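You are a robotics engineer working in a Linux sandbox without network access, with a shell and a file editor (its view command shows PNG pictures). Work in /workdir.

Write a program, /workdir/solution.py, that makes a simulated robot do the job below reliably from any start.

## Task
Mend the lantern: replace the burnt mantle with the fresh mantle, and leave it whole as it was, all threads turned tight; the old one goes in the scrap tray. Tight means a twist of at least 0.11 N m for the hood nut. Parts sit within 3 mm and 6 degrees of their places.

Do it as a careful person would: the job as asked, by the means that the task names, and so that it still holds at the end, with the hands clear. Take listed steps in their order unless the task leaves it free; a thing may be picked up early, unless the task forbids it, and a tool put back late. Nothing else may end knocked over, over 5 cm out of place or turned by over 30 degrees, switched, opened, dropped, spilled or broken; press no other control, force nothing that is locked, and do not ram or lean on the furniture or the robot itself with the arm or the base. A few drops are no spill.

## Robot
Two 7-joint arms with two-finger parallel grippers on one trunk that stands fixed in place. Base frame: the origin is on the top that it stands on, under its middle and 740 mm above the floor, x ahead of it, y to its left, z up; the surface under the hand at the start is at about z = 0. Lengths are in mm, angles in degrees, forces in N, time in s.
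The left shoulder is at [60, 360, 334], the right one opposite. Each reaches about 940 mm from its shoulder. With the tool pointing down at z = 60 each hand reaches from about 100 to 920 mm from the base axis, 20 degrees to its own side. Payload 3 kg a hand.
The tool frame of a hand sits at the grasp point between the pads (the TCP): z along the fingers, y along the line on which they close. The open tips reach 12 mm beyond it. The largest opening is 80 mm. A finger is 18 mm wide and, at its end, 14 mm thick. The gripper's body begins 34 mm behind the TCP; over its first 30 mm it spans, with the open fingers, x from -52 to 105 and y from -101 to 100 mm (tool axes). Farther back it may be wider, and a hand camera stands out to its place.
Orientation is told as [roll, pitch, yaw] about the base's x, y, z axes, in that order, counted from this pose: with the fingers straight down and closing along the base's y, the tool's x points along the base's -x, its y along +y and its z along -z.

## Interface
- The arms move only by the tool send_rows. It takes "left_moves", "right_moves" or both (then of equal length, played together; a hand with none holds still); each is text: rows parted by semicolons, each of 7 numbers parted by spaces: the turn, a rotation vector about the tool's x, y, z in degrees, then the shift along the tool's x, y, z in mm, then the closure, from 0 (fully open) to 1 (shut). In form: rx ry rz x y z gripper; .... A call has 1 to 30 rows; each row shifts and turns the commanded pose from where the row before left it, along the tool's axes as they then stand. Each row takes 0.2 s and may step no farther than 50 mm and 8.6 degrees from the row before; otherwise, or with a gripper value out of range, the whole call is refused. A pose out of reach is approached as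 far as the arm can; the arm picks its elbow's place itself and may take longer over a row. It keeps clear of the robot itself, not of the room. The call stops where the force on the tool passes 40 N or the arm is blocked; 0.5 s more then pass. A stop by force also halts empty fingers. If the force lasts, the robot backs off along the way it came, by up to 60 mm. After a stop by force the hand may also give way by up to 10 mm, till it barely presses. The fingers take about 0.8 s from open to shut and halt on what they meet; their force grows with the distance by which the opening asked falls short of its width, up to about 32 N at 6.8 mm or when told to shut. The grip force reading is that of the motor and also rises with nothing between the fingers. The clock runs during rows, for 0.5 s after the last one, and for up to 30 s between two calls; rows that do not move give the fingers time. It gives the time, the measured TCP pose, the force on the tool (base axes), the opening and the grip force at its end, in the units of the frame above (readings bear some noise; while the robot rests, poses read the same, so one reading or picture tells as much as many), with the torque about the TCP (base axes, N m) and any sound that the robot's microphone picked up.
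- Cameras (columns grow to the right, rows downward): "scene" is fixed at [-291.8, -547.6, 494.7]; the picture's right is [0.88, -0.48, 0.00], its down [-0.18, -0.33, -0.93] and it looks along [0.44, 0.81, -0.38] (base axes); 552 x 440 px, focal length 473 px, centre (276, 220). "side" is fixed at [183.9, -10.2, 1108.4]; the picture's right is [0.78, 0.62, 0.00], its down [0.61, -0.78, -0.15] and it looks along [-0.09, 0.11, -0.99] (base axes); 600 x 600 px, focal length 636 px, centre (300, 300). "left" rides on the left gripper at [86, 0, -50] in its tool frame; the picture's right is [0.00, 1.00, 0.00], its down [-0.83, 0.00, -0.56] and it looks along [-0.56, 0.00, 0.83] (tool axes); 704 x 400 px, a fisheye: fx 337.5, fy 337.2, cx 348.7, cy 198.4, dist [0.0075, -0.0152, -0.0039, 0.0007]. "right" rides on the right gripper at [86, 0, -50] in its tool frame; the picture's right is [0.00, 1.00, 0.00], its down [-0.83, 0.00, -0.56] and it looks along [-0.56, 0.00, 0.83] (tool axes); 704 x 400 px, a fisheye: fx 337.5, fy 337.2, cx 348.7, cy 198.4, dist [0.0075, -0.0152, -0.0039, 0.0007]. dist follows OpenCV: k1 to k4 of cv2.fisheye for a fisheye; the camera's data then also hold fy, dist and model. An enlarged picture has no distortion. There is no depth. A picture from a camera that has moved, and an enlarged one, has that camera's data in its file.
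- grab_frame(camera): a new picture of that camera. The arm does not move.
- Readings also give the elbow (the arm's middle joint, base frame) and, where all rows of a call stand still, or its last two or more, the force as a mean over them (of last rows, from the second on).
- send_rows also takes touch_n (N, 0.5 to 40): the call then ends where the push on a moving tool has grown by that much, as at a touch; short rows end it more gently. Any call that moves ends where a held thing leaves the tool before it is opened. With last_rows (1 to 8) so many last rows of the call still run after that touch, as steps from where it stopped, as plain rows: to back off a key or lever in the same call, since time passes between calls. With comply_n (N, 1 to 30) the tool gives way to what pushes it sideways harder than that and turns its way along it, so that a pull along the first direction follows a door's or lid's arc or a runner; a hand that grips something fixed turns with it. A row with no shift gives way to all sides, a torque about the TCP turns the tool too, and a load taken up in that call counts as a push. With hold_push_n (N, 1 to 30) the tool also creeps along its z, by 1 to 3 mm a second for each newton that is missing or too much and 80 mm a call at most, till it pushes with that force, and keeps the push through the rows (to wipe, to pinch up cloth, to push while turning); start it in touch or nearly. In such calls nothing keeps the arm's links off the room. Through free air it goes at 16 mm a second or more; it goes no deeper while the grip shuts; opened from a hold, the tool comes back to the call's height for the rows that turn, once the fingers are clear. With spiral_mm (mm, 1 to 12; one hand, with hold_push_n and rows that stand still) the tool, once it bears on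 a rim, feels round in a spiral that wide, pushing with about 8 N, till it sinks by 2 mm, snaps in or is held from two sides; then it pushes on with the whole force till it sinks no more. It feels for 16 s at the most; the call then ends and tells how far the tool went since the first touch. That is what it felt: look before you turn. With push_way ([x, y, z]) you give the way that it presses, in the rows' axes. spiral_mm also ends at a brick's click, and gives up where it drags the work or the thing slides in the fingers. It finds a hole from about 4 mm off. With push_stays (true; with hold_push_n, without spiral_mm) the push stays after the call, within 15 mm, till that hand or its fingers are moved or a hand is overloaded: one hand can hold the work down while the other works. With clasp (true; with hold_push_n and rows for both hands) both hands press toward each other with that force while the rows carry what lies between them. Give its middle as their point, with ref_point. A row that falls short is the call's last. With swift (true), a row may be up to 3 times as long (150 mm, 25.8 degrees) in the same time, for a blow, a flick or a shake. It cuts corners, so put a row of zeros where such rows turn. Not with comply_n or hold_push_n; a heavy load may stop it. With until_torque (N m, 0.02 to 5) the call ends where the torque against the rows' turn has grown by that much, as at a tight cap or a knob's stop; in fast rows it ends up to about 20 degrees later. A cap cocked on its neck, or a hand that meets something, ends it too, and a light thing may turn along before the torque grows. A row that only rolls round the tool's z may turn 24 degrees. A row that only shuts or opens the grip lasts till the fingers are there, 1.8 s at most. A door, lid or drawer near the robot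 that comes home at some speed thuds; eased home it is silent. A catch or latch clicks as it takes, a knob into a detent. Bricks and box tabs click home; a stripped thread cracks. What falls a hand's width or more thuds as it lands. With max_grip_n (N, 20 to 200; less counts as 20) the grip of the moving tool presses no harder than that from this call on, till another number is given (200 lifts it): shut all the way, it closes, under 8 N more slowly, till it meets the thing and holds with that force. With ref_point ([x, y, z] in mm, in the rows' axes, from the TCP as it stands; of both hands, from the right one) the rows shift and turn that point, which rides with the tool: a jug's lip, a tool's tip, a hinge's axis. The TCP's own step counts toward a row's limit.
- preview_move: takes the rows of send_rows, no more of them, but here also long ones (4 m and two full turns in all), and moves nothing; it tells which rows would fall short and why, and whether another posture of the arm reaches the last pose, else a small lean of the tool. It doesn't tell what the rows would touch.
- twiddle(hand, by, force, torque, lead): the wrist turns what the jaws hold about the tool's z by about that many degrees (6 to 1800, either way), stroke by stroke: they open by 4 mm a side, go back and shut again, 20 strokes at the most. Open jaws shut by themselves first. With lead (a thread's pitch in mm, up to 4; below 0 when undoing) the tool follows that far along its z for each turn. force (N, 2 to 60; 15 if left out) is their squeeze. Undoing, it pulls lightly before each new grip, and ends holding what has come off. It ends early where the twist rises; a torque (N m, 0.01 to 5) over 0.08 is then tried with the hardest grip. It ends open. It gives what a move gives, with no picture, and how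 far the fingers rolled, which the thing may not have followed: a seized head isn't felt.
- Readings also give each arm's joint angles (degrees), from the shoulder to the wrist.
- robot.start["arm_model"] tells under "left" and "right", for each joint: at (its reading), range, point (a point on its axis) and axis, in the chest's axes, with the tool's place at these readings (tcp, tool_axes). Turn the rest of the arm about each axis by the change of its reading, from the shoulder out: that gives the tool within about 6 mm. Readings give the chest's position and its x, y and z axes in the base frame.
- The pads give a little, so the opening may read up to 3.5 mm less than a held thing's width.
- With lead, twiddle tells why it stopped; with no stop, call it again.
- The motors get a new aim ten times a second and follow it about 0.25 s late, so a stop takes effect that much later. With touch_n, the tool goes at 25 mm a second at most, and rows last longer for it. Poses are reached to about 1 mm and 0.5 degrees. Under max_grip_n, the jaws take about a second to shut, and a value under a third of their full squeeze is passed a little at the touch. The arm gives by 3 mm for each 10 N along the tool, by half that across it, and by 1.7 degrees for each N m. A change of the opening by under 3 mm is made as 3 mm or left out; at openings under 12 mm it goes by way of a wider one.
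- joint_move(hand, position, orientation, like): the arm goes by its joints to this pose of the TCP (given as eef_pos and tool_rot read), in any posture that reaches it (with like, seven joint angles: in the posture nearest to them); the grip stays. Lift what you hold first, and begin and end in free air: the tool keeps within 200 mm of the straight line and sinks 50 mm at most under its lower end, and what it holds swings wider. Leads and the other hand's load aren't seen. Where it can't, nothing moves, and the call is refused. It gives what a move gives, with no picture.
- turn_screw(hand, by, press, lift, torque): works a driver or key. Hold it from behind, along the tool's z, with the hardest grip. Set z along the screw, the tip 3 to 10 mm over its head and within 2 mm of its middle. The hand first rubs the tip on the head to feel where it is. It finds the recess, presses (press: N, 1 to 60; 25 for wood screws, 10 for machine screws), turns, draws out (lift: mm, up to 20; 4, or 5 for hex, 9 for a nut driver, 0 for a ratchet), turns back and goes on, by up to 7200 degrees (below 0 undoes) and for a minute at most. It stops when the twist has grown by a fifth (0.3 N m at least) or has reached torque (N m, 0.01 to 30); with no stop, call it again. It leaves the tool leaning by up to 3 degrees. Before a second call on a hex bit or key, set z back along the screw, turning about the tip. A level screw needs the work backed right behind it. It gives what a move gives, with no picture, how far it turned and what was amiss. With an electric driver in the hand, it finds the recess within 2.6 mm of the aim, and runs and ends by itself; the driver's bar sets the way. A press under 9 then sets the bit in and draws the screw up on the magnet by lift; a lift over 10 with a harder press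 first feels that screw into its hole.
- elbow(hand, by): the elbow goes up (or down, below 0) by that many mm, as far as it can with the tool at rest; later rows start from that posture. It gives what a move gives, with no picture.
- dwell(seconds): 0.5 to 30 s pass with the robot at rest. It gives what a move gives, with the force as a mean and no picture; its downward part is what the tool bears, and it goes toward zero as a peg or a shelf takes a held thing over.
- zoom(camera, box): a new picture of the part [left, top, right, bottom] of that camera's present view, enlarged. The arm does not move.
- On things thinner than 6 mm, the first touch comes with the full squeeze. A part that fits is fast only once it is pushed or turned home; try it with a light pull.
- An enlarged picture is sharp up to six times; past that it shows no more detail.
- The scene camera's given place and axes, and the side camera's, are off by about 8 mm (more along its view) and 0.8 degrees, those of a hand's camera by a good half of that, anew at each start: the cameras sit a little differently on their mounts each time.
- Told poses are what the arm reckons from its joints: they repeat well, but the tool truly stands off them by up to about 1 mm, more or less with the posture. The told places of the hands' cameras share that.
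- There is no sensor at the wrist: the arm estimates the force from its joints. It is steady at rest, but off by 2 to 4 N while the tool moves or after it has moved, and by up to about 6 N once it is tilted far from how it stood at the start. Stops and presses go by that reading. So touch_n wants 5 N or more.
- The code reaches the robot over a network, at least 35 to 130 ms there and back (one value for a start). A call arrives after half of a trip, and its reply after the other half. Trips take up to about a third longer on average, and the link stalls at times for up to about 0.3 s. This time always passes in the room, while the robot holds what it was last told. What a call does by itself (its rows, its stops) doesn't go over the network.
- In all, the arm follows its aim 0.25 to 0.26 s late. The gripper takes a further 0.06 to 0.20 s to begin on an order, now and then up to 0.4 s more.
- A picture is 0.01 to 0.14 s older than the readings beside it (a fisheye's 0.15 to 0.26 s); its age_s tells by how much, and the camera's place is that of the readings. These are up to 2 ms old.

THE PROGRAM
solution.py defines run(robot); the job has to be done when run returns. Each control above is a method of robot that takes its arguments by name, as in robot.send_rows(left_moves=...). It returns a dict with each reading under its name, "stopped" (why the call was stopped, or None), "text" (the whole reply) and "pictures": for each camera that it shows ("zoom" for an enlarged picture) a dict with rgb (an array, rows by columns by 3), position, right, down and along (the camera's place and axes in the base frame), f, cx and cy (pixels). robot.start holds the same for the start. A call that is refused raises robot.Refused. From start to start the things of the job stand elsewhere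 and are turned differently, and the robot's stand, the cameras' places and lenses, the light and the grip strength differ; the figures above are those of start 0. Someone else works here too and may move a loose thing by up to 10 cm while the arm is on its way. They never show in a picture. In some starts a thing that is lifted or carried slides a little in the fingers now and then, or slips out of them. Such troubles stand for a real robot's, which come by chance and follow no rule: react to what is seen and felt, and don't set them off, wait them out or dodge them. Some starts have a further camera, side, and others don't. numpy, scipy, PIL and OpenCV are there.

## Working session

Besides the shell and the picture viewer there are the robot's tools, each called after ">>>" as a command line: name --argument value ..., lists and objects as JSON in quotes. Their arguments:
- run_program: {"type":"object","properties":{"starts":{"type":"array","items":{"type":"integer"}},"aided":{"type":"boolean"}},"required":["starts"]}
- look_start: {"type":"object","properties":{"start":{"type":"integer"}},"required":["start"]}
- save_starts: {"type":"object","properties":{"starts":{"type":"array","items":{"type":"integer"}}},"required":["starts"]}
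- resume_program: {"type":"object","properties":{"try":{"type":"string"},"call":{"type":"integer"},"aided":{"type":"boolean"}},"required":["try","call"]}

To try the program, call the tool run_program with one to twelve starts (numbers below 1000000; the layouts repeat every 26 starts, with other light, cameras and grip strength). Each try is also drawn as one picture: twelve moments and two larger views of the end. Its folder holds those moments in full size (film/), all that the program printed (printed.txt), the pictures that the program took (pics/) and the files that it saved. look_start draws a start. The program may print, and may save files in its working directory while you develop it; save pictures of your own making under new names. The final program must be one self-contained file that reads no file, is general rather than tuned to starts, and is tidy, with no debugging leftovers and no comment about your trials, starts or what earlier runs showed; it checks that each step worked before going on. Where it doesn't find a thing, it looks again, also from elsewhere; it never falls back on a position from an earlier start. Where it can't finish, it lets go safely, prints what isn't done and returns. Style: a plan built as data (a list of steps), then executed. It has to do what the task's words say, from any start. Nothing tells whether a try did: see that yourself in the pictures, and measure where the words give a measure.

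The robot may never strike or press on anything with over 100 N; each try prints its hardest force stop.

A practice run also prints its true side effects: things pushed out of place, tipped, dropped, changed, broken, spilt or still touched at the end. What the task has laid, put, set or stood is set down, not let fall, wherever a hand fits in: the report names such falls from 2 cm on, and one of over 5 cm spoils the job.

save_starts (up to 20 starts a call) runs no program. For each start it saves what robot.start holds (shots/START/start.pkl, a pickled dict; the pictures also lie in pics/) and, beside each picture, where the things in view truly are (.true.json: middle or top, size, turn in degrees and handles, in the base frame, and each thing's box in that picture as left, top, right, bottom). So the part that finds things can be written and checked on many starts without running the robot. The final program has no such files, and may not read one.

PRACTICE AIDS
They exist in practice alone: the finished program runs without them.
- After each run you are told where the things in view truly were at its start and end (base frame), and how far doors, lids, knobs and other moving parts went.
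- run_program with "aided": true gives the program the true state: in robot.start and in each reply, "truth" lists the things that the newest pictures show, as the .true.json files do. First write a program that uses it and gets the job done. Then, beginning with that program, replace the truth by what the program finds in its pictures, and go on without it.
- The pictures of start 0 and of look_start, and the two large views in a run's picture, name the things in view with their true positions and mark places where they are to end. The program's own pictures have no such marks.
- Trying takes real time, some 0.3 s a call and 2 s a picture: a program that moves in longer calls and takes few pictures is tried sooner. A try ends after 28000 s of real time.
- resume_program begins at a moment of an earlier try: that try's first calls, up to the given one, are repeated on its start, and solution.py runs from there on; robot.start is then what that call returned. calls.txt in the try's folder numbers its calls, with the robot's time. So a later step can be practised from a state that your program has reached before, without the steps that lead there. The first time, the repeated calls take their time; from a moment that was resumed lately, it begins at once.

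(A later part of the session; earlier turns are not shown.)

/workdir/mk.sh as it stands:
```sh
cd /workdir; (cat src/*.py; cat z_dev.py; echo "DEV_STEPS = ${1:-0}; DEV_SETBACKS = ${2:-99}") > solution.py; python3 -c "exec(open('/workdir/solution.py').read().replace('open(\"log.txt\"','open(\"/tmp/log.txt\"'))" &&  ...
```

```bash
cd /workdir && cat src/h_find.py
```

```text
# ---------------------------------------------------------------------------- finding things

LOOKOUTS = [(230, 0, 440), (330, 220, 440), (330, -220, 440)]
MORE_LOOKOUTS = grid((150, 380), (0, 220, -220), [300]).tolist() + [(350, 450, 300), (350, -450, 300)]
STILL_THERE, FOUND, SURE = 0.55, 0.75, 0.92    # shares of a thing's usual score
STANDING = np.array([2, 2, 0.6, 0, 0, 0])      # how far off things may well be: along and about x, y, z
RESTING = np.array([2, 2, 0.6, 0, 0, 4])
SEATED = np.array([0.7, 0.7, 0.7, 0.7, 0.7, 0])
THREADED = np.array([0.5, 0.5, 2, 0, 0, 0])
ASKEW = np.array([1.5, 1.5, 3, 4, 4, 0])
HELD = np.array([2.5, 0.4, 2.5, 0.5, 4, 0])    # in the tool's axes


def looking_at(point, headings, tilts, distances, asides=(0,)):
    """Tool poses that stand back from a point along the fingers, and to one side."""
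    headings, tilts, distances, asides = grid(headings, tilts, distances, asides).T
    frames = tool_frame(headings, tilts)
    return Pose(point - distances[:, None] * frames[..., 2] + asides[:, None] * frames[..., 1], frames)


def best_first(fits):
    return sorted(fits, key=lambda fit: -fit[1])


class Finder:
    """Keeps the world's poses up to date by looking."""

    def __init__(self, crew):
        self.crew, self.world = crew, crew.world

    def sight(self, hand, thing, pose, freedom=None, reach=16):
        """The pose of a thing that is near this one, from an enlarged picture, with the score of the fit."""
        shape, reach = self.world.shape_of(thing), 2 if on_lantern(pose) else reach
        if freedom is None:
            level = abs(pose.axis[2]) > 0.99 and not isinstance(shape, Panel)
            freedom = ASKEW if on_lantern(pose) else STANDING if level else RESTING
        view = hand.zoom(pose.carry(shape.outline(pose.local(hand.tool.place))[0]), reach + 5)
        guesses = [(pose, 1)]
        if thing.tipping and freedom is STANDING:
            guesses.append((pose @ thing.reversed, 0.85 if pose.axis[2] > 0 else 1))
        fits = [(refine(view, shape, slide(view, shape, guess, reach, 2)[0], freedom), odds) for guess, odds in guesses]
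        (pose, score), _ = max(fits, key=lambda fit: fit[0][1] * fit[1])
        return pose, score / thing.clarity

    def confirm(self, hand, thing):
        """Looks at a thing where it was last seen, and notes its pose."""
        world = self.world
        thing = LANTERN if thing in world.stack else thing
        pose, score = self.sight(hand, thing, world.poses[thing])
        if score < STILL_THERE:
            world.lost.add(thing)
            world.refuted.append((thing, world.poses[thing].place))
            raise Setback(f"the {thing.name} is not where it was expected")
        world.poses[thing] = upright(pose.place * [1, 1, 0]) if thing is LANTERN else pose

    def confirm_seated(self, hand, part):
        """Looks whether a part that was let go on the lantern has stayed in its place."""
        world = self.world
        if self.sight(hand, part, world.seat(part), SEATED)[1] < 0.4:
            world.lost.add(part)
            raise Setback(f"the {part.name} is not seen in its place")
        world.stack[part] = part.seat + part.thread
        del world.poses[part]

    def hold_on(self, hand, part, hold):
        """The tool's pose in the axes of the part that it holds, as it is seen now."""
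        expected = hand.tool @ hold.undone()
        view = hand.zoom(expected.carry(part.rims), 10)
        for looseness in (1, 3):
            pose, score = refine(view, part.shape, expected, HELD * looseness, hand.tool.frame,
                                 (looseness, 0.8, 0.4, 0.25))
            if score > STILL_THERE * part.clarity:
                return pose.undone() @ hand.tool
        raise Setback(f"the {part.name} is not seen in the fingers")

    def nut_rise(self, hand):
        """How far the nut stands above its seat."""
        stack = self.world.stack
        last = stack.pop(NUT)
        try:
            self.confirm(hand, LANTERN)
        finally:
            stack[NUT] = last
        seat = self.world.poses[LANTERN].shifted(NUT.seat * UP)
        view, poses = hand.zoom(seat.carry(NUT.rims), 15), seat.shifted(np.outer(np.arange(-1.5, 9, 0.25), UP))
        scores = view.agreement(NUT.shape.outline(seat.local(view.camera.place)), poses, 0.7)
        pose, score = refine(view, NUT.shape, Pose(poses.place[np.argmax(scores)], seat.frame), THREADED)
        if score < STILL_THERE * NUT.clarity:
            raise Setback("the nut is not seen on the rod")
        return pose.place[2] - NUT.seat

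    def likely_places(self, wide, thing):
        """Places on the table that are in sight and show the thing's colour."""
        bare = wide.shows_bare(MAP_CELLS)
        likely = (distances(bare) < 90) & (norm(MAP_CELLS - wide.camera.place * [1, 1, 0]) < 1.1 * wide.camera.place[2])
        if thing is LEAFLET:
            likely[::2], likely[:, ::2] = False, False
        places = self.world.supported(MAP_CELLS[likely]) if thing in SMALL_THINGS else MAP_CELLS[likely & ~bare]
        if thing.colour:
            probes = wide.project(places + min(0.6 * thing.shape.height, 22) * UP)
            places = places[sample(cv2.blur(wide.coloured(thing.colour), (11, 11)), probes) > 0.25]
        return places[self.world.in_sight(places, wide.camera.place, thing)]

    def credit(self, thing, pose, wide=None):
        """How far a sighting is to be believed, going by earlier close looks there and by its colour."""
        credit = 0.8 ** sum(other is thing and norm(place - pose.place) < 15 for other, place in self.world.refuted)
        if wide and thing in SMALL_THINGS:
            body = pose.carry(0.7 * thing.rims + 0.15 * thing.shape.height * UP)
            credit *= min(1, 0.3 + sample(wide.coloured(thing.colour), wide.project(body)).mean())
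        return credit

    def proposals(self, hand, wide, thing):
        """The few poses of a thing that fit best, of all that can be seen from here."""
        shape, places, found = self.world.shape_of(thing), self.likely_places(wide, thing), []
        tiles, blur = places[:, :2] // 170, 5 if thing is LEAFLET else 2.5
        for tile in np.unique(tiles, axis=0):
            here, tries = places[(tiles == tile).all(1)], []
            view = hand.zoom(here, 45) if thing in SMALL_THINGS else wide
            for attitude in thing.attitudes:
                outline = shape.outline(attitude.shifted(here.mean(0)).local(view.camera.place))
                scores = view.agreement([half[::len(half) // 100 + 1] for half in outline], attitude.shifted(here), blur)
                tries.append((attitude.shifted(here[np.argmax(scores)]), scores.max()))
            found += [refine(view, shape, pose, RESTING * blur / 2, blurs=(2, 0.7))
                      for pose, _ in tries[:1] + best_first(tries[1:])[:2]]
        found = [(pose, score * self.credit(thing, pose, wide)) for pose, score in found]
        return [pose for pose, score in best_first(found)[:3] if score > STILL_THERE * thing.clarity]

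    def search(self, hand, wide, thing):
        """Sightings of a thing from where the hand is, beginning where it was last seen."""
        last = self.world.poses.get(thing)
        if last is not None and not on_lantern(last) and wide.shows(wide.project(last.place)):
            yield self.sight(hand, thing, last, reach=10)
        for guess in self.proposals(hand, wide, thing):
            yield self.sight(hand, thing, guess, reach=10)

    def lookouts(self, places):
        """Brings a hand to each of the places that it can get to; gives the hand and its picture."""
        for place in places:
            with suppress(NoWay):
                hand = self.crew.stand_at(looking_at(np.array(place), (165, 180, 195), (22, 30), [0]))
                yield hand, hand.look()

    def survey(self, sights, things, thorough=True):
        """Looks for things through (hand, wide picture) pairs; gives the pictures."""
        views, best = [], dict.fromkeys(things, FOUND)
        for hand, wide in sights:
            views.append(wide)
            for thing in things:
                for pose, score in self.search(hand, wide, thing) if best[thing] < SURE else ():
                    score *= self.credit(thing, pose, wide)
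                    if score > best[thing]:
                        self.world.poses[thing], best[thing] = pose, score
                        self.world.lost.discard(thing)
                    if score > SURE:
                        break
            if not thorough and min(best.values()) > SURE:
                break
        return views

    def overlook(self):
        """Charts the table, the hedge and the big things from high above."""
        def sights():
            for hand, roll in product(self.crew.hands, (65, -65, 0)):
                hand.swing(np.r_[hand.arm.tall[:6], roll])
                yield hand, hand.look()

        self.crew.withdraw()
        views = self.survey(sights(), (LANTERN, LEAFLET, TRAY, BLOCK))
        self.world.place_hedge(views)
        self.world.chart(np.any([view.shows_bare(MAP_CELLS) for view in views], 0))
        self.crew.choose_rests()

    def look_round(self):
        """Looks at the table and the things beside the lantern from closer by."""
        views = self.survey(self.lookouts(LOOKOUTS), (TRAY, BLOCK, FRESH))
        under_lantern = norm(MAP_CELLS - self.world.poses[LANTERN].place) < 125
        self.world.chart(np.any([self.world.bare, under_lantern] + [view.shows_bare(MAP_CELLS) for view in views], 0))

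    def look_on_lantern(self, part):
        """Looks whether a lost part has come to rest on the lantern, at any height."""
        world = self.world
        hand = self.crew.stand_at(looking_at(world.poses[LANTERN].place + 235 * UP, range(0, 360, 20), [15], [70]))
        self.confirm(hand, LANTERN)
        poses = world.seat(part).shifted(np.outer(np.arange(0, ABOVE_ROD - 14 - part.seat - part.thread), UP))
        view = hand.zoom(poses.carry(part.rims).reshape(-1, 3), 5)
        scores = view.agreement(part.shape.outline(world.seat(part).local(view.camera.place)), poses, 1)
        pose, score = self.sight(hand, part, Pose(poses.place[np.argmax(scores)], poses.frame))
        if score * self.credit(part, pose) > STILL_THERE:
            world.poses[part] = pose
            world.lost.discard(part)

    def look_near(self, place, height):
        """Brings a hand to where its camera looks down on a place; gives the hand and its picture."""
        with suppress(NoWay):
            hand = self.crew.stand_at(looking_at(place * [1, 1, 0] + height * UP, range(0, 360, 20), (20, 34), [0]))
            yield hand, hand.look()

    def need(self, thing):
        """Makes sure that a thing's pose is known: looks where it last was, then all over the table."""
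        world = self.world

        def missing():
            return thing not in world.stack and (thing in world.lost or thing not in world.poses)

        last = world.poses.get(thing)
        if missing() and last is not None:
            if thing in SMALL_THINGS and norm((last.place - world.poses[LANTERN].place)[:2]) < 45:
                self.look_on_lantern(thing)
            if missing():
                self.survey(self.look_near(last.place, 440 if thing is LANTERN else 270), [thing])
        for places in (LOOKOUTS, MORE_LOOKOUTS):
            if missing():
                self.survey(self.lookouts(places), [thing], thorough=False)
        if missing():
            raise Setback(f"the {thing.name} was not found")

    def calibrate(self, hand):
        """Finds how the hand's camera sits, from how the lantern seems to shift between viewpoints."""
        shape, sightings = self.world.shape_of(LANTERN), []
        top = self.world.poses[LANTERN].shifted(205 * UP)
        outward = heading_of(hand.arm.base - top.place)
        for turned, tilt, distance, aside in ((0, 35, 130, 0), (-60, 35, 75, 35), (-60, 0, 75, 0), (60, 0, 75, 0),
                                              (60, 35, 75, -35), (0, 15, 75, 0)):
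            off, farther = grid(range(-120, 121, 15), (0, 50)).T
            tools = looking_at(top.place, outward + turned + off[::2], [tilt], [distance, distance + 50], [aside])
            offers = self.crew.offers(lambda planner: planner.stands(tools, (off / 50) ** 2 + farther / 80), hands=[hand])
            with suppress(NoWay):
                self.crew.approach(offers)
                pose, score = self.sight(hand, LANTERN, self.world.poses[LANTERN], STANDING + [0, 0, 3, 0, 0, 0])
                told = hand.tool @ hand.told_camera
                if score > STILL_THERE:
                    sightings.append((told, (told @ hand.camera_error).undone() @ pose.shifted(205 * UP)))
        if len(sightings) < 3:
            print(f"  the {hand.name} hand gets no good view of the lantern and is not used on it")
            return
        told, seen = (in_a_row(poses) for poses in zip(*sightings))

        def misses(x):
            cameras = told @ Pose(x[:3], turn(x[3:6]))
            places = (cameras @ seen).place
            rays, miss = unit(places - cameras.place), places - [x[6], x[7], 205]
            miss = miss - 0.6 * rays * (miss * rays).sum(1, keepdims=True)
            return np.r_[miss.ravel() / 0.5, x[:3] / 4, x[3:6] / 0.35]

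        fit = optimize.least_squares(misses, np.r_[np.zeros(6), top.place[:2]], loss="soft_l1")
        if np.abs(fit.fun).max() > 6:
            raise Setback("the sightings of the lantern do not agree")
        hand.camera_error, hand.calibrated = Pose(fit.x[:3], turn(fit.x[3:6])), True
        self.world.poses[LANTERN] = upright([*fit.x[6:], 0])
```

```bash
cd /workdir && cat src/i_job.py; cat z_dev.py
```

```text
# ---------------------------------------------------------------------------- the job

DODGES = [(1, 0), (-1, 0), (0, 1), (1, 0.4), (-1, -0.4), (0, -1), (1, -0.4), (-1, 0.4)]    # sideways and up
PUSH = 11                     # N down on the nut while it is turned; this keeps the lantern from turning along
TIGHT = 0.11                  # N m


class Job:
    """The steps of the plan. Each goes by what is known of the world, so that it can be tried again."""

    def __init__(self, robot):
        self.crew = Crew(robot)
        self.world, self.finder = self.crew.world, Finder(self.crew)
        self.load = None          # the hand, the part and the route, while a part is carried
        self.stands = []          # where the lantern stood before each shift, and the room that it had there
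        self.unwound = 0.0        # turns of the nut from its seat; each is a millimetre

    # ------------------------------------------------------------------------ where parts may go

    def spots(self, part, lean=0, drops=(0,)):
        """Poses on the table, or so far above it, for a part that leans by so much; with their costs."""
        world = self.world
        places, spare = world.free_spots(part)
        goals = spread(np.concatenate([places + drop * UP for drop in drops]), turned_round(part.leaning(lean), 30))
        costs = (norm(goals.place - world.poses[LANTERN].place) + norm(goals.place - MIDDLE)) / 500
        costs += np.resize(np.repeat(np.maximum(55 - spare, 0) / 30, 12), len(costs))
        for thing in {TRAY, FRESH}.intersection(world.poses) - {part}:
            costs += 2 * np.exp(-(norm(goals.place - world.poses[thing].place) / 130) ** 2)
        return goals, costs + (goals.place[:, 2] - part.leaning(lean).place[2]) / 10

    def seats(self, part):
        """Poses on the lantern; a part that came from it goes back the same way round, if it can."""
        goals = spread(self.world.seat(part).place[None], turned_round(AS_IT_IS, 10))
        return goals, (angle_between(AS_IT_IS, goals) > 1) * float(part in PARTS)

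    def tray_places(self):
        """Poses in the tray, or just above its floor; with their costs."""
        tray = self.world.poses[TRAY]
        goals = spread(tray.carry(grid((-22, 0, 22), (-12, 0, 12), (TRAY_FLOOR, TRAY_FLOOR + 8))), turned_round(AS_IT_IS, 10))
        return goals, norm(goals.place - tray.place) / 100 + 0.7 * (goals.place[:, 2] > TRAY_FLOOR + 4)

    # ------------------------------------------------------------------------ how they may get there

    def offers(self, part, goals, costs):
        source = self.world.pose_of(part)
        sources = in_a_row([source, source @ part.reversed][:1 + (part.two_ended and part.rest_like(source) > 0)])
        by_the_rod = on_lantern(source) or on_lantern(goals).any()
        ways = (part.grips, CENTRED) if by_the_rod else (part.grips + part.table_grips, CENTRED + ONE_SIDED)
        return self.crew.offers(lambda planner: planner.carries(planner.grasps(sources, *ways), goals, costs), part)

    def scrappings(self, part):
        """Routes into the tray. If that is hard to get at, they are sought backwards from there."""
        (goals, costs), source = self.tray_places(), self.world.pose_of(part)
        sources, grips = source @ turned_round(AS_IT_IS, 10), part.grips if on_lantern(source) else part.table_grips
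        return self.offers(part, goals, costs) or self.crew.offers(lambda planner: planner.turned_about(
            planner.carries(planner.grasps(goals[self.world.random.choice(len(costs), 4)], grips), sources, np.zeros(36))), part)

    def relays(self, part):
        """Routes that take a part to another spot as it is."""
        return self.offers(part, *self.spots(part, part.rest_like(self.world.pose_of(part))))

    def turnovers(self, part):
        """Routes that set a part on its edge, so that it settles nearer to upright."""
        (grip, lean), sources = part.tipping, self.world.pose_of(part) @ turned_round(AS_IT_IS, 10)
        goals = self.spots(part, lean, (0, 6))
        return self.crew.offers(lambda planner: planner.carries(planner.grasps(sources, [grip]), *goals), part)

    def rightings(self, part):
        """Routes that bring a fallen part nearer to standing upright."""
        lean = part.rest_like(self.world.pose_of(part))
        return lean and (lean < 180 and self.offers(part, *self.spots(part)) or lean > 90 and self.turnovers(part)) or []

    def twists(self):
        nut = in_a_row([self.world.seat(NUT)])
        with self.world.supposing(stack={part: part.seat for part in PARTS}):
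            return self.crew.offers(lambda planner: planner.twists(planner.grasps(nut, NUT.grips[:1])), NUT)

    def lantern_moves(self, place):
        def routes_by(planner):
            routes = planner.grasps(in_a_row([self.world.poses[LANTERN]]), LANTERN.grips + LANTERN.table_grips)
            routes = replace(routes, goal=routes.source.shifted(place - self.world.poses[LANTERN].place))
            return planner.sift(routes, [routes.goal @ routes.hold, routes.back_from(routes.goal)]).cheapest_first()

        return self.crew.offers(routes_by, LANTERN)

    def detours(self, part, routes, further=True):
        """Routes that bring a part nearer to having some of the `routes()`, at once or by a further detour."""
        if rightings := self.rightings(part):
            return rightings
        for rank, (hand, route) in enumerate(self.relays(part)[:3]):
            with self.world.supposing({part: route.goal}):
                if routes() or further and rank == 0 and self.detours(part, routes, False):
                    return [(hand, route)]
        return []

    # ------------------------------------------------------------------------ carrying

    def take(self, part, offers, moves):
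        """Looks at a part from close by and grasps it. Gives nothing if it was too far off for the route."""
        believed = self.world.pose_of(part)
        hand, route = self.crew.approach(offers, lambda r: [r.back_from(r.source), r.source @ r.hold, *moves(r)])
        self.finder.confirm(hand, part)
        seen = self.world.pose_of(part)
        if norm(seen.place - believed.place) > 5 or angle_between(seen, believed) > 6:
            return None, None
        route.source = seen @ believed.undone() @ route.source
        hand.move(route.back_from(route.source))
        if hand.move(route.source @ route.hold, stride=5, touch_n=8):
            raise Setback(f"the fingers met something on their way to the {part.name}")
        return hand, route

    def carry(self, part, offers):
        """Takes a part along one of the routes."""
        hand, route = self.take(part, offers, Route.stops)
        if hand is None:
            return
        hand.shut()
        self.load = hand, part, route
        self.world.stack.pop(part, None)
        self.world.poses.pop(part, None)
        if abs(hand.read("grip_width") - route.width) > 6:
            hand.open(route.opening)
            self.world.refuted.append((part, route.source.place))
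            raise Setback(f"the fingers did not close on the {part.name}")
        self.deliver(hand, part, route)

    def deliver(self, hand, part, route):
        world, onto_lantern = self.world, on_lantern(route.goal)
        lifted, *halts = route.transit()
        hand.move(lifted, stride=12)
        hand.move(*halts, stride=25)
        target = LANTERN if onto_lantern else TRAY if world.inside(TRAY, route.goal.place) else None
        if target:
            believed = world.poses[target]
            self.finder.confirm(hand, target)
            route.goal = world.poses[target] @ believed.undone() @ route.goal
            hand.move(route.over(route.goal), stride=20)
        self.lower(hand, part, route)
        hand.open(route.opening)
        self.load = None
        world.poses[part] = route.goal if target is not TRAY else replace(route.goal, place=world.supported(route.goal.place))
        hand.move(route.back_from(route.goal), stride=12)
        if onto_lantern:
            self.finder.confirm_seated(hand, part)
        elif abs(lean_of(route.goal) - part.rest_like(route.goal)) > 3:
            world.lost.add(part)
        else:
            self.finder.confirm(hand, part)

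    def lower(self, hand, part, route):
        """Lowers the held part till it rests at the goal."""
        for _ in range(3):
            route.hold = self.finder.hold_on(hand, part, route.hold)
            down = route.goal @ route.hold
            height = hand.tool.place[2] - down.place[2]
            hand.move(down.shifted(height * UP))
            if height > 45 and not on_lantern(route.goal):
                hand.move(down.shifted(45 * UP))
            if hand.sink(down.place[2], feel_round=on_lantern(route.goal)):
                return
            hand.move(hand.tool.shifted(8 * UP))
        raise Setback(f"the {part.name} does not go down to its place")

    def set_aside(self, hand, part, route):
        """Lowers a part that is still held, by touch alone, onto a free spot or the table end of its route."""
        self.world.bare &= norm(MAP_CELLS - route.goal.place) > 60
        held = replace(route, posture=hand.posture, source=hand.tool @ route.hold.undone(),
                       goal=route.goal if on_lantern(route.source) else route.source)
        for lean in (part.rest_like(held.source), *part.leans):
            ways = self.crew.planner(hand, part).carries(held[None], *self.spots(part, lean))
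            if len(ways.cost):
                held = ways[0]
                break
        hand.move(*held.transit(), stride=15)
        hand.sink((held.goal @ held.hold).place[2])

    def bring(self, part, routes, arrived, directly=True):
        """Moves a part till it has `arrived()`: by one of the `routes()`, if need be by detours or after making room."""
        def moves():
            return directly and (routes() or routes()) or self.detours(part, routes)

        for _ in range(8):
            self.finder.need(part)
            if arrived():
                return
            try:
                self.carry(part, moves() or moves())
            except NoWay:
                self.make_room(moves)
        raise Setback(f"the {part.name} does not get to its place")

    def make_room(self, moves):
        """Shifts the lantern to a place at which there are easy `moves()` and the nut can be turned."""
        world, here, choices = self.world, self.world.poses[LANTERN].place, []
        places = here + np.concatenate([length * compass(np.arange(0, 360, 20)) for length in (40, 80, 125)])
        for place in filter(lambda place: world.lantern_can_go(here, place), places[np.argsort(norm(places - MIDDLE))]):
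            with world.supposing({LANTERN: upright(place)}):
                offers = self.twists() and moves()
            if offers and self.lantern_moves(place):
                choices.append((offers[0][1].cost + norm(place - here) / 200, place))
                if choices[-1][0] < 2.5 + 0.7 * len(choices):
                    break
        if not choices:
            raise Setback("there is no room to work in")
        self.stands.append((here, world.lantern_room(here)))
        self.shift_lantern(min(choices, key=lambda choice: choice[0])[1])

    def shift_lantern(self, place):
        """Takes the lantern by its top and moves it just above the table."""
        world = self.world
        hand, route = self.take(LANTERN, self.lantern_moves(place), lambda r: [r.goal @ r.hold])
        if hand is None:
            return
        grasp = hand.tool
        hand.shut(200)
        try:
            hand.move(grasp.shifted(11 * UP), stride=3)
            hand.move(hand.tool.shifted((place - route.source.place) * [1, 1, 0]), stride=6)
        finally:
            world.poses[LANTERN] = world.poses[LANTERN].shifted((hand.tool.place - grasp.place) * [1, 1, 0])
            if hand.holding:
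                hand.sink(grasp.place[2])
            hand.open(route.opening)
        hand.move(route.back_from(world.poses[LANTERN]), stride=12)
        self.finder.confirm(hand, LANTERN)

    # ------------------------------------------------------------------------ turning the nut

    def face_nut(self):
        """Brings an open hand over the nut, with room for the strokes."""
        return self.crew.approach(self.twists(), lambda r: [r.back_from(r.source)] + [
            rolled(r.source @ r.hold, share * STROKE) for share in (0, -0.5, 0, 0.5)])

    def grip_nut(self, hand, route, stroke):
        """Grips the nut with the hand rolled back by half of a stroke."""
        grasp = rolled(self.world.pose_of(NUT) @ route.hold, -stroke / 2)
        hand.roll(turn_vector((hand.tool.undone() @ grasp).frame)[2])
        hand.move(grasp, stride=12)
        hand.shut(200)
        if abs(hand.read("grip_width") - route.width) > 5:
            raise Setback("the fingers did not close on the nut")

    def turn_nut(self, hand, angle):
        hand.roll(angle, hold_push_n=PUSH)
        self.unwound -= angle / 360
        self.world.stack[NUT] = NUT.seat + np.clip(self.unwound, 0, NUT.thread)

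    def release_nut(self, hand, route):
        hand.open(route.opening)
        hand.move(hand.tool.shifted(4.5 * UP))

    def check_nut(self, hand, route):
        """Draws back to look at the nut; its height corrects the count of turns if the two differ much."""
        back = route.back_from(self.world.pose_of(NUT))
        hand.move(hand.tool.shifted((back.place - hand.tool.place) * UP), back, stride=15)
        rise = self.finder.nut_rise(hand)
        if abs(rise - np.clip(self.unwound, 0, NUT.thread)) > 1.9:
            self.unwound = rise

    def wind(self, hand, route, goal):
        """Turns the nut till it is `goal` turns from its seat."""
        for _ in range(8):
            self.check_nut(hand, route)
            angle = (self.unwound - goal) * 360
            if abs(angle) < 20:
                return
            count = int(np.ceil(abs(angle) / STROKE))
            for _ in range(min(count, 8)):
                self.grip_nut(hand, route, angle / count)
                self.turn_nut(hand, angle / count)
                self.release_nut(hand, route)
        raise Setback("the nut does not follow its thread")

    def feels_tight(self, twists, widths):
        """Whether the twist has risen, or has begun to force the fingers apart.

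        Single readings are rough, so more is asked of them the earlier they come."""
        needed = np.interp(self.unwound, (-0.4, -0.25, -0.1, 0.2), (TIGHT, 1.5 * TIGHT, 1.5 * TIGHT, 2.5 * TIGHT))
        forced_apart = self.unwound < -0.15 and min(widths[-2:]) > np.median(widths[:25]) + 0.35
        return len(twists) > 25 and (np.mean(twists[-10:]) > np.median(twists[:-12]) + needed or forced_apart)

    # ------------------------------------------------------------------------ the steps

    def draw_in(self, hand):
        """Draws a hand in towards its shoulder. Behind a twig of the hedge it feels along for the twig's end."""
        dodges = cycle(DODGES)
        aside, up = next(dodges)
        for _ in range(50):
            outward = (hand.tool.place - hand.arm.base) * [1, 1, 0]
            way = unit(outward)
            if norm(outward) < 410 or hand.grope(400 * way - outward):
                return
            hand.grope(8 * way)
            step = 35 * (aside * np.cross(UP, way) + up * UP)
            if hand.tool.place[2] + step[2] < 330 or not hand.grope(step):
                aside, up = next(dodges)
        raise Setback(f"the {hand.name} hand is caught on something")

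    def raise_arms(self):
        """Draws the hands in and then up, never farther out than they stand."""
        for hand in self.crew.hands:
            self.draw_in(hand)
        for hand in self.crew.hands:
            hand.move(hand.arm.tool(hand.arm.tall[None])[0].shifted(-60 * UP))
            hand.swing(hand.arm.tall)

    def overlook(self):
        self.finder.overlook()
        self.finder.need(LANTERN)

    def calibrate(self, name):
        self.finder.need(LANTERN)
        self.finder.calibrate(next(hand for hand in self.crew.hands if hand.name == name))

    def look_round(self):
        self.finder.look_round()

    def clear_way(self):
        """Makes sure, while the table is still empty, that the nut can be turned and the fresh mantle put on."""
        def routes():
            with self.world.supposing(stack={}):
                return self.offers(FRESH, *self.seats(FRESH))

        if not self.twists():
            self.make_room(self.twists)
        self.bring(FRESH, routes, routes, directly=False)

    def unscrew(self):
        self.finder.need(LANTERN)
        self.wind(*self.face_nut(), NUT.thread + 2.3)

    def take_off(self, part):
        self.bring(part, lambda: self.offers(part, *self.spots(part)), lambda: not on_lantern(self.world.pose_of(part)))

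    def scrap(self, part):
        def in_tray():
            pose = self.world.pose_of(part)
            return not on_lantern(pose) and self.world.inside(TRAY, pose.place + pose.axis * part.shape.height / 2)

        self.finder.need(TRAY)
        self.bring(part, lambda: self.scrappings(part), in_tray)

    def put_on(self, part):
        self.bring(part, lambda: self.offers(part, *self.seats(part)), lambda: part in self.world.stack)

    def tighten(self):
        """Winds the nut down to a turn from its seat, and then feels the twist in small steps."""
        self.finder.need(LANTERN)
        hand, route = self.face_nut()
        self.unwound = min(self.unwound, NUT.thread)
        self.wind(hand, route, 1)
        twists, widths, tight = [], [], False
        while not tight and self.unwound > -1.3:
            self.grip_nut(hand, route, 64)
            for _ in range(8):
                self.turn_nut(hand, 8)
                twists.append(-hand.read("moment") @ hand.tool.axis)
                widths.append(hand.read("grip_width"))
                if tight := self.feels_tight(twists, widths):
                    break
            self.release_nut(hand, route)
        self.unwound = 0.0
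        self.check_nut(hand, route)
        if self.unwound or not tight:
            raise Setback("the nut is not tight")

    def put_lantern_back(self):
        """Takes the lantern straight back to where it first stood, or else by way of its later stands."""
        world = self.world
        for _ in range(6):
            here = world.poses[LANTERN].place
            if not self.stands or norm(here - self.stands[0][0]) < 8:
                return
            places = [place + short * unit(here - place) for place, room in self.stands for short in (0, 20, 35)
                      if world.lantern_room(place) > min(LANTERN_ROOM, room - 6) and norm(here - place) > short + 8]
            places = (place for place in places if world.lantern_can_go(place, here, LANTERN_ROOM) and self.lantern_moves(place))
            if (place := next(places, None)) is None:
                break
            self.shift_lantern(place)
        if norm(world.poses[LANTERN].place - self.stands[0][0]) > 45:
            raise Setback("the lantern is not back in its place")

    def recover(self):
        """After a setback: sets down what is still held, frees the hands and looks for what is lost."""
        self.crew.shun()
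        if self.load and self.load[0].holding:
            self.set_aside(*self.load)
        self.let_go()
        for thing in (LANTERN, TRAY, *SMALL_THINGS):
            if thing in self.world.lost:
                self.finder.need(thing)

    def let_go(self):
        """Opens the hands, lowering first what they still hold, and draws them back from the work."""
        if self.load:
            (hand, part, _), self.load = self.load, None
            self.world.poses[part] = upright(self.world.supported(hand.tool.place))
            self.world.lost.add(part)
        for hand in self.crew.hands:
            if hand.holding:
                hand.grope(-hand.tool.place[2] * UP)
            if hand.closure == 1:
                hand.open(hand.read("grip_width") + 12)
            if hand.tool.place[2] < 250:
                hand.grope(-45 * hand.tool.axis)

    def withdraw(self):
        self.crew.withdraw()


PLAN = [
    ("raise the arms", Job.raise_arms),
    ("look over the table", Job.overlook),
    ("calibrate the left camera", Job.calibrate, "left"),
    ("calibrate the right camera", Job.calibrate, "right"),
    ("find the other things", Job.look_round),
    ("clear the way for the fresh mantle", Job.clear_way),
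    ("unscrew the nut", Job.unscrew),
    ("take off the nut", Job.take_off, NUT),
    ("take off the hood", Job.take_off, HOOD),
    ("take off the guard", Job.take_off, GUARD),
    ("take off the globe", Job.take_off, GLOBE),
    ("put the burnt mantle in the scrap tray", Job.scrap, BURNT),
    ("put on the fresh mantle", Job.put_on, FRESH),
    ("put on the globe", Job.put_on, GLOBE),
    ("put on the guard", Job.put_on, GUARD),
    ("put on the hood", Job.put_on, HOOD),
    ("put on the nut", Job.put_on, NUT),
    ("tighten the nut", Job.tighten),
    ("put the lantern back where it stood", Job.put_lantern_back),
    ("withdraw the hands", Job.withdraw),
]
RETRIES = 5


def attempt(action, *arguments):
    try:
        action(*arguments)
    except Setback as setback:
        print(f"  setback: {setback}")
        return False
    return True


def run(robot):
    job = Job(robot)
    for number, (what, step, *arguments) in enumerate(PLAN):
        print(what)
        if not any((first or attempt(job.recover)) and attempt(step, job, *arguments) for first in [True] + [False] * RETRIES):
            attempt(job.let_go)
            attempt(job.withdraw)
            print("not done:", "; ".join(entry[0] for entry in PLAN[number:]))
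            return
    print("the lantern is mended")


# ---- dev only
import pickle as _pickle, time as _time, traceback as _tb
_log = open("log.txt", "w"); _S = {"n": 0, "truth": {}, "t": 0.0, "fits": []}
def _w(*a):
    _log.write(" ".join(str(x) for x in a) + "\n"); _log.flush()
def _f(v, d=1):
    return "(" + ",".join(f"{x:.{d}f}" for x in np.ravel(v)) + ")"
def print(*a):
    _w("##", f"[{_S['n']} t{_S['t']:.0f} r{(_time.time()-_T0)/60:.0f}]", *a)
    if "setback" in str(a[0]):
        _S["sb"] = _S.get("sb", 0) + 1
        if _S["sb"] >= DEV_SETBACKS: raise _Quit
class _Quit(Exception): pass
_T0 = _time.time()
_call = Hand.call
def _logged(self, control, **k):
    _S["n"] += 1
    try:
        r = _call(self, control, **k)
    except Setback as e:
        _w(_S["n"], self.name, control, "REFUSED", e); raise
    _S["t"] = r.get("time", _S["t"])
    if "truth" in r:
        tr = r["truth"]
        _S["truth"] = {t["name"]: t for t in (tr if isinstance(tr, list) else tr.get("things", []))}
    if control == "preview_move" and "every row" not in r["text"]:
        _S.setdefault("short", []).append(dict(hand=self.name, q=self.posture, other=_S["job"].crew.other(self).posture, rows=k[self.name + "_moves"], text=r["text"]))
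    if control in ("zoom", "grab_frame"):
        _w(_S["n"], self.name, control, k.get("box", ""))
    elif control == "preview_move":
        _w(_S["n"], self.name, control, r["text"][:200].replace("\n", " "))
    else:
        rows = k.get(self.name + "_moves", "")
        _w(_S["n"], self.name, control[:5], f"t{_S['t']:.0f}", "r%d" % (rows.count(";") + 1), {a: b for a, b in k.items() if a in ("touch_n", "hold_push_n", "max_grip_n")} or "",
           _f(self.tool.place), "h%.0f t%.0f" % (facing(self.tool.frame) % 360, np.degrees(np.arccos(np.clip(-self.tool.axis[2], -1, 1)))), "F", _f(self.read("force")), "M", _f(self.read("moment"), 2),
           "w%.1f" % self.read("grip_width"), "q", _f(self.posture, 0), r["stopped"] or "", *[l for l in r["text"].split("\n") if "sound" in l.lower() or "heard" in l.lower()])
    return r
Hand.call = _logged
_NAMES = {"hood": "lantern hood", "guard": "globe guard", "globe": "lantern globe"}
_refine = refine
def refine(view, shape, pose, freedom, *a, **k):
    out, score = _refine(view, shape, pose, freedom, *a, **k)
    thing = next((t for t in (NUT, HOOD, GUARD, GLOBE, FRESH, TRAY, BLOCK, LEAFLET) if t.shape is shape), LANTERN)
    names = ["fresh mantle", "burnt mantle"] if thing is FRESH else [_NAMES.get(thing.name, thing.name)]
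    mid = out.place + out.axis * shape.height / 2
    tr = [_S["truth"][n] for n in names if n in _S["truth"]]
    tr = min(tr, key=lambda t: norm(np.array(t["centre"]) - mid)) if tr else None
    if len(k.get("blurs", "xxx")) > 2: _w("   fit", _S["n"], thing.name, "foot", _f(out.place), "ax", _f(out.axis, 2), "yaw%.0f" % heading_of(out.frame[:, 0]), "moved", _f(out.place - pose.place), "score %.2f" % score,
       ("ERR " + _f(mid - tr["centre"]) + " tilt%s" % tr.get("tilt")) if tr else "")
    _S["fits"].append(dict(n=_S["n"], thing=thing.name, pose=(out.place, out.frame), start=(pose.place, pose.frame), score=score, camera=(view.camera.place, view.camera.frame),
                           stack={p.name: h for p, h in _S["job"].world.stack.items()}, truth=_S["truth"], freedom=freedom, args=a))
    return out, score
_cal = Finder.calibrate
def _calibrate(self, hand):
    _cal(self, hand); _w("## camera error", hand.name, _f(hand.camera_error.place), _f(turn_vector(hand.camera_error.frame), 2), "lantern", _f(self.world.poses[LANTERN].place))
Finder.calibrate = _calibrate
_ph = World.place_hedge
def _place_hedge(self, views):
    _ph(self, views); _w("## hedge", [("%.0f" % h.gaps(self.poses[LANTERN].place + 300 * UP), "%.0f" % heading_of(h.pose.frame[:, 0])) for h in self.hedge] if LANTERN in self.poses else "no lantern")
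World.place_hedge = _place_hedge
_init = Job.__init__
def _jobinit(self, robot):
    _init(self, robot); _S["job"] = self
Job.__init__ = _jobinit
_approach = Crew.approach
def _appr(self, offers, *a):
    hand, route = _approach(self, offers, *a)
    tool = route.source @ route.hold
    _w("   route", hand.name, "of", len(offers), "cost %.2f" % route.cost, "src", _f(route.source.place, 0), "goal", _f(route.goal.place, 0), "open %.0f" % route.opening, "h%.0f t%.0f" % (facing(tool.frame) % 360, np.degrees(np.arccos(np.clip(-tool.axis[2], -1, 1)))), "lift", route.lift)
    return hand, route
Crew.approach = _appr
_run = run
def run(robot):
    import builtins
    if DEV_STEPS: del PLAN[DEV_STEPS:]
    try:
        _run(robot)
    except _Quit: pass
    except Exception:
        _w("## CRASH", _tb.format_exc()); builtins.print(_tb.format_exc()[-500:])
    finally:
        w = _S["job"].world
        _w("## world", {t.name: _f(p.place) for t, p in w.poses.items()}, {t.name: h for t, h in w.stack.items()}, "cpu %.0f" % _time.process_time())
        _pickle.dump(dict(fits=_S["fits"], short=_S.get("short", []), stack={t.name: h for t, h in w.stack.items()}, bare=w.bare, aside=w.uncharted.aside, poses={t.name: (p.place, p.frame) for t, p in w.poses.items()}), open("fits.pkl", "wb"))
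        _log.close()
        lines = [l for l in open("log.txt") if l.startswith("##")]
        builtins.print("setbacks", sum("setback" in l for l in lines), lines[-2][:150])
```

```bash
cd /workdir && ./mk.sh 0 6
```

```text
ok
```

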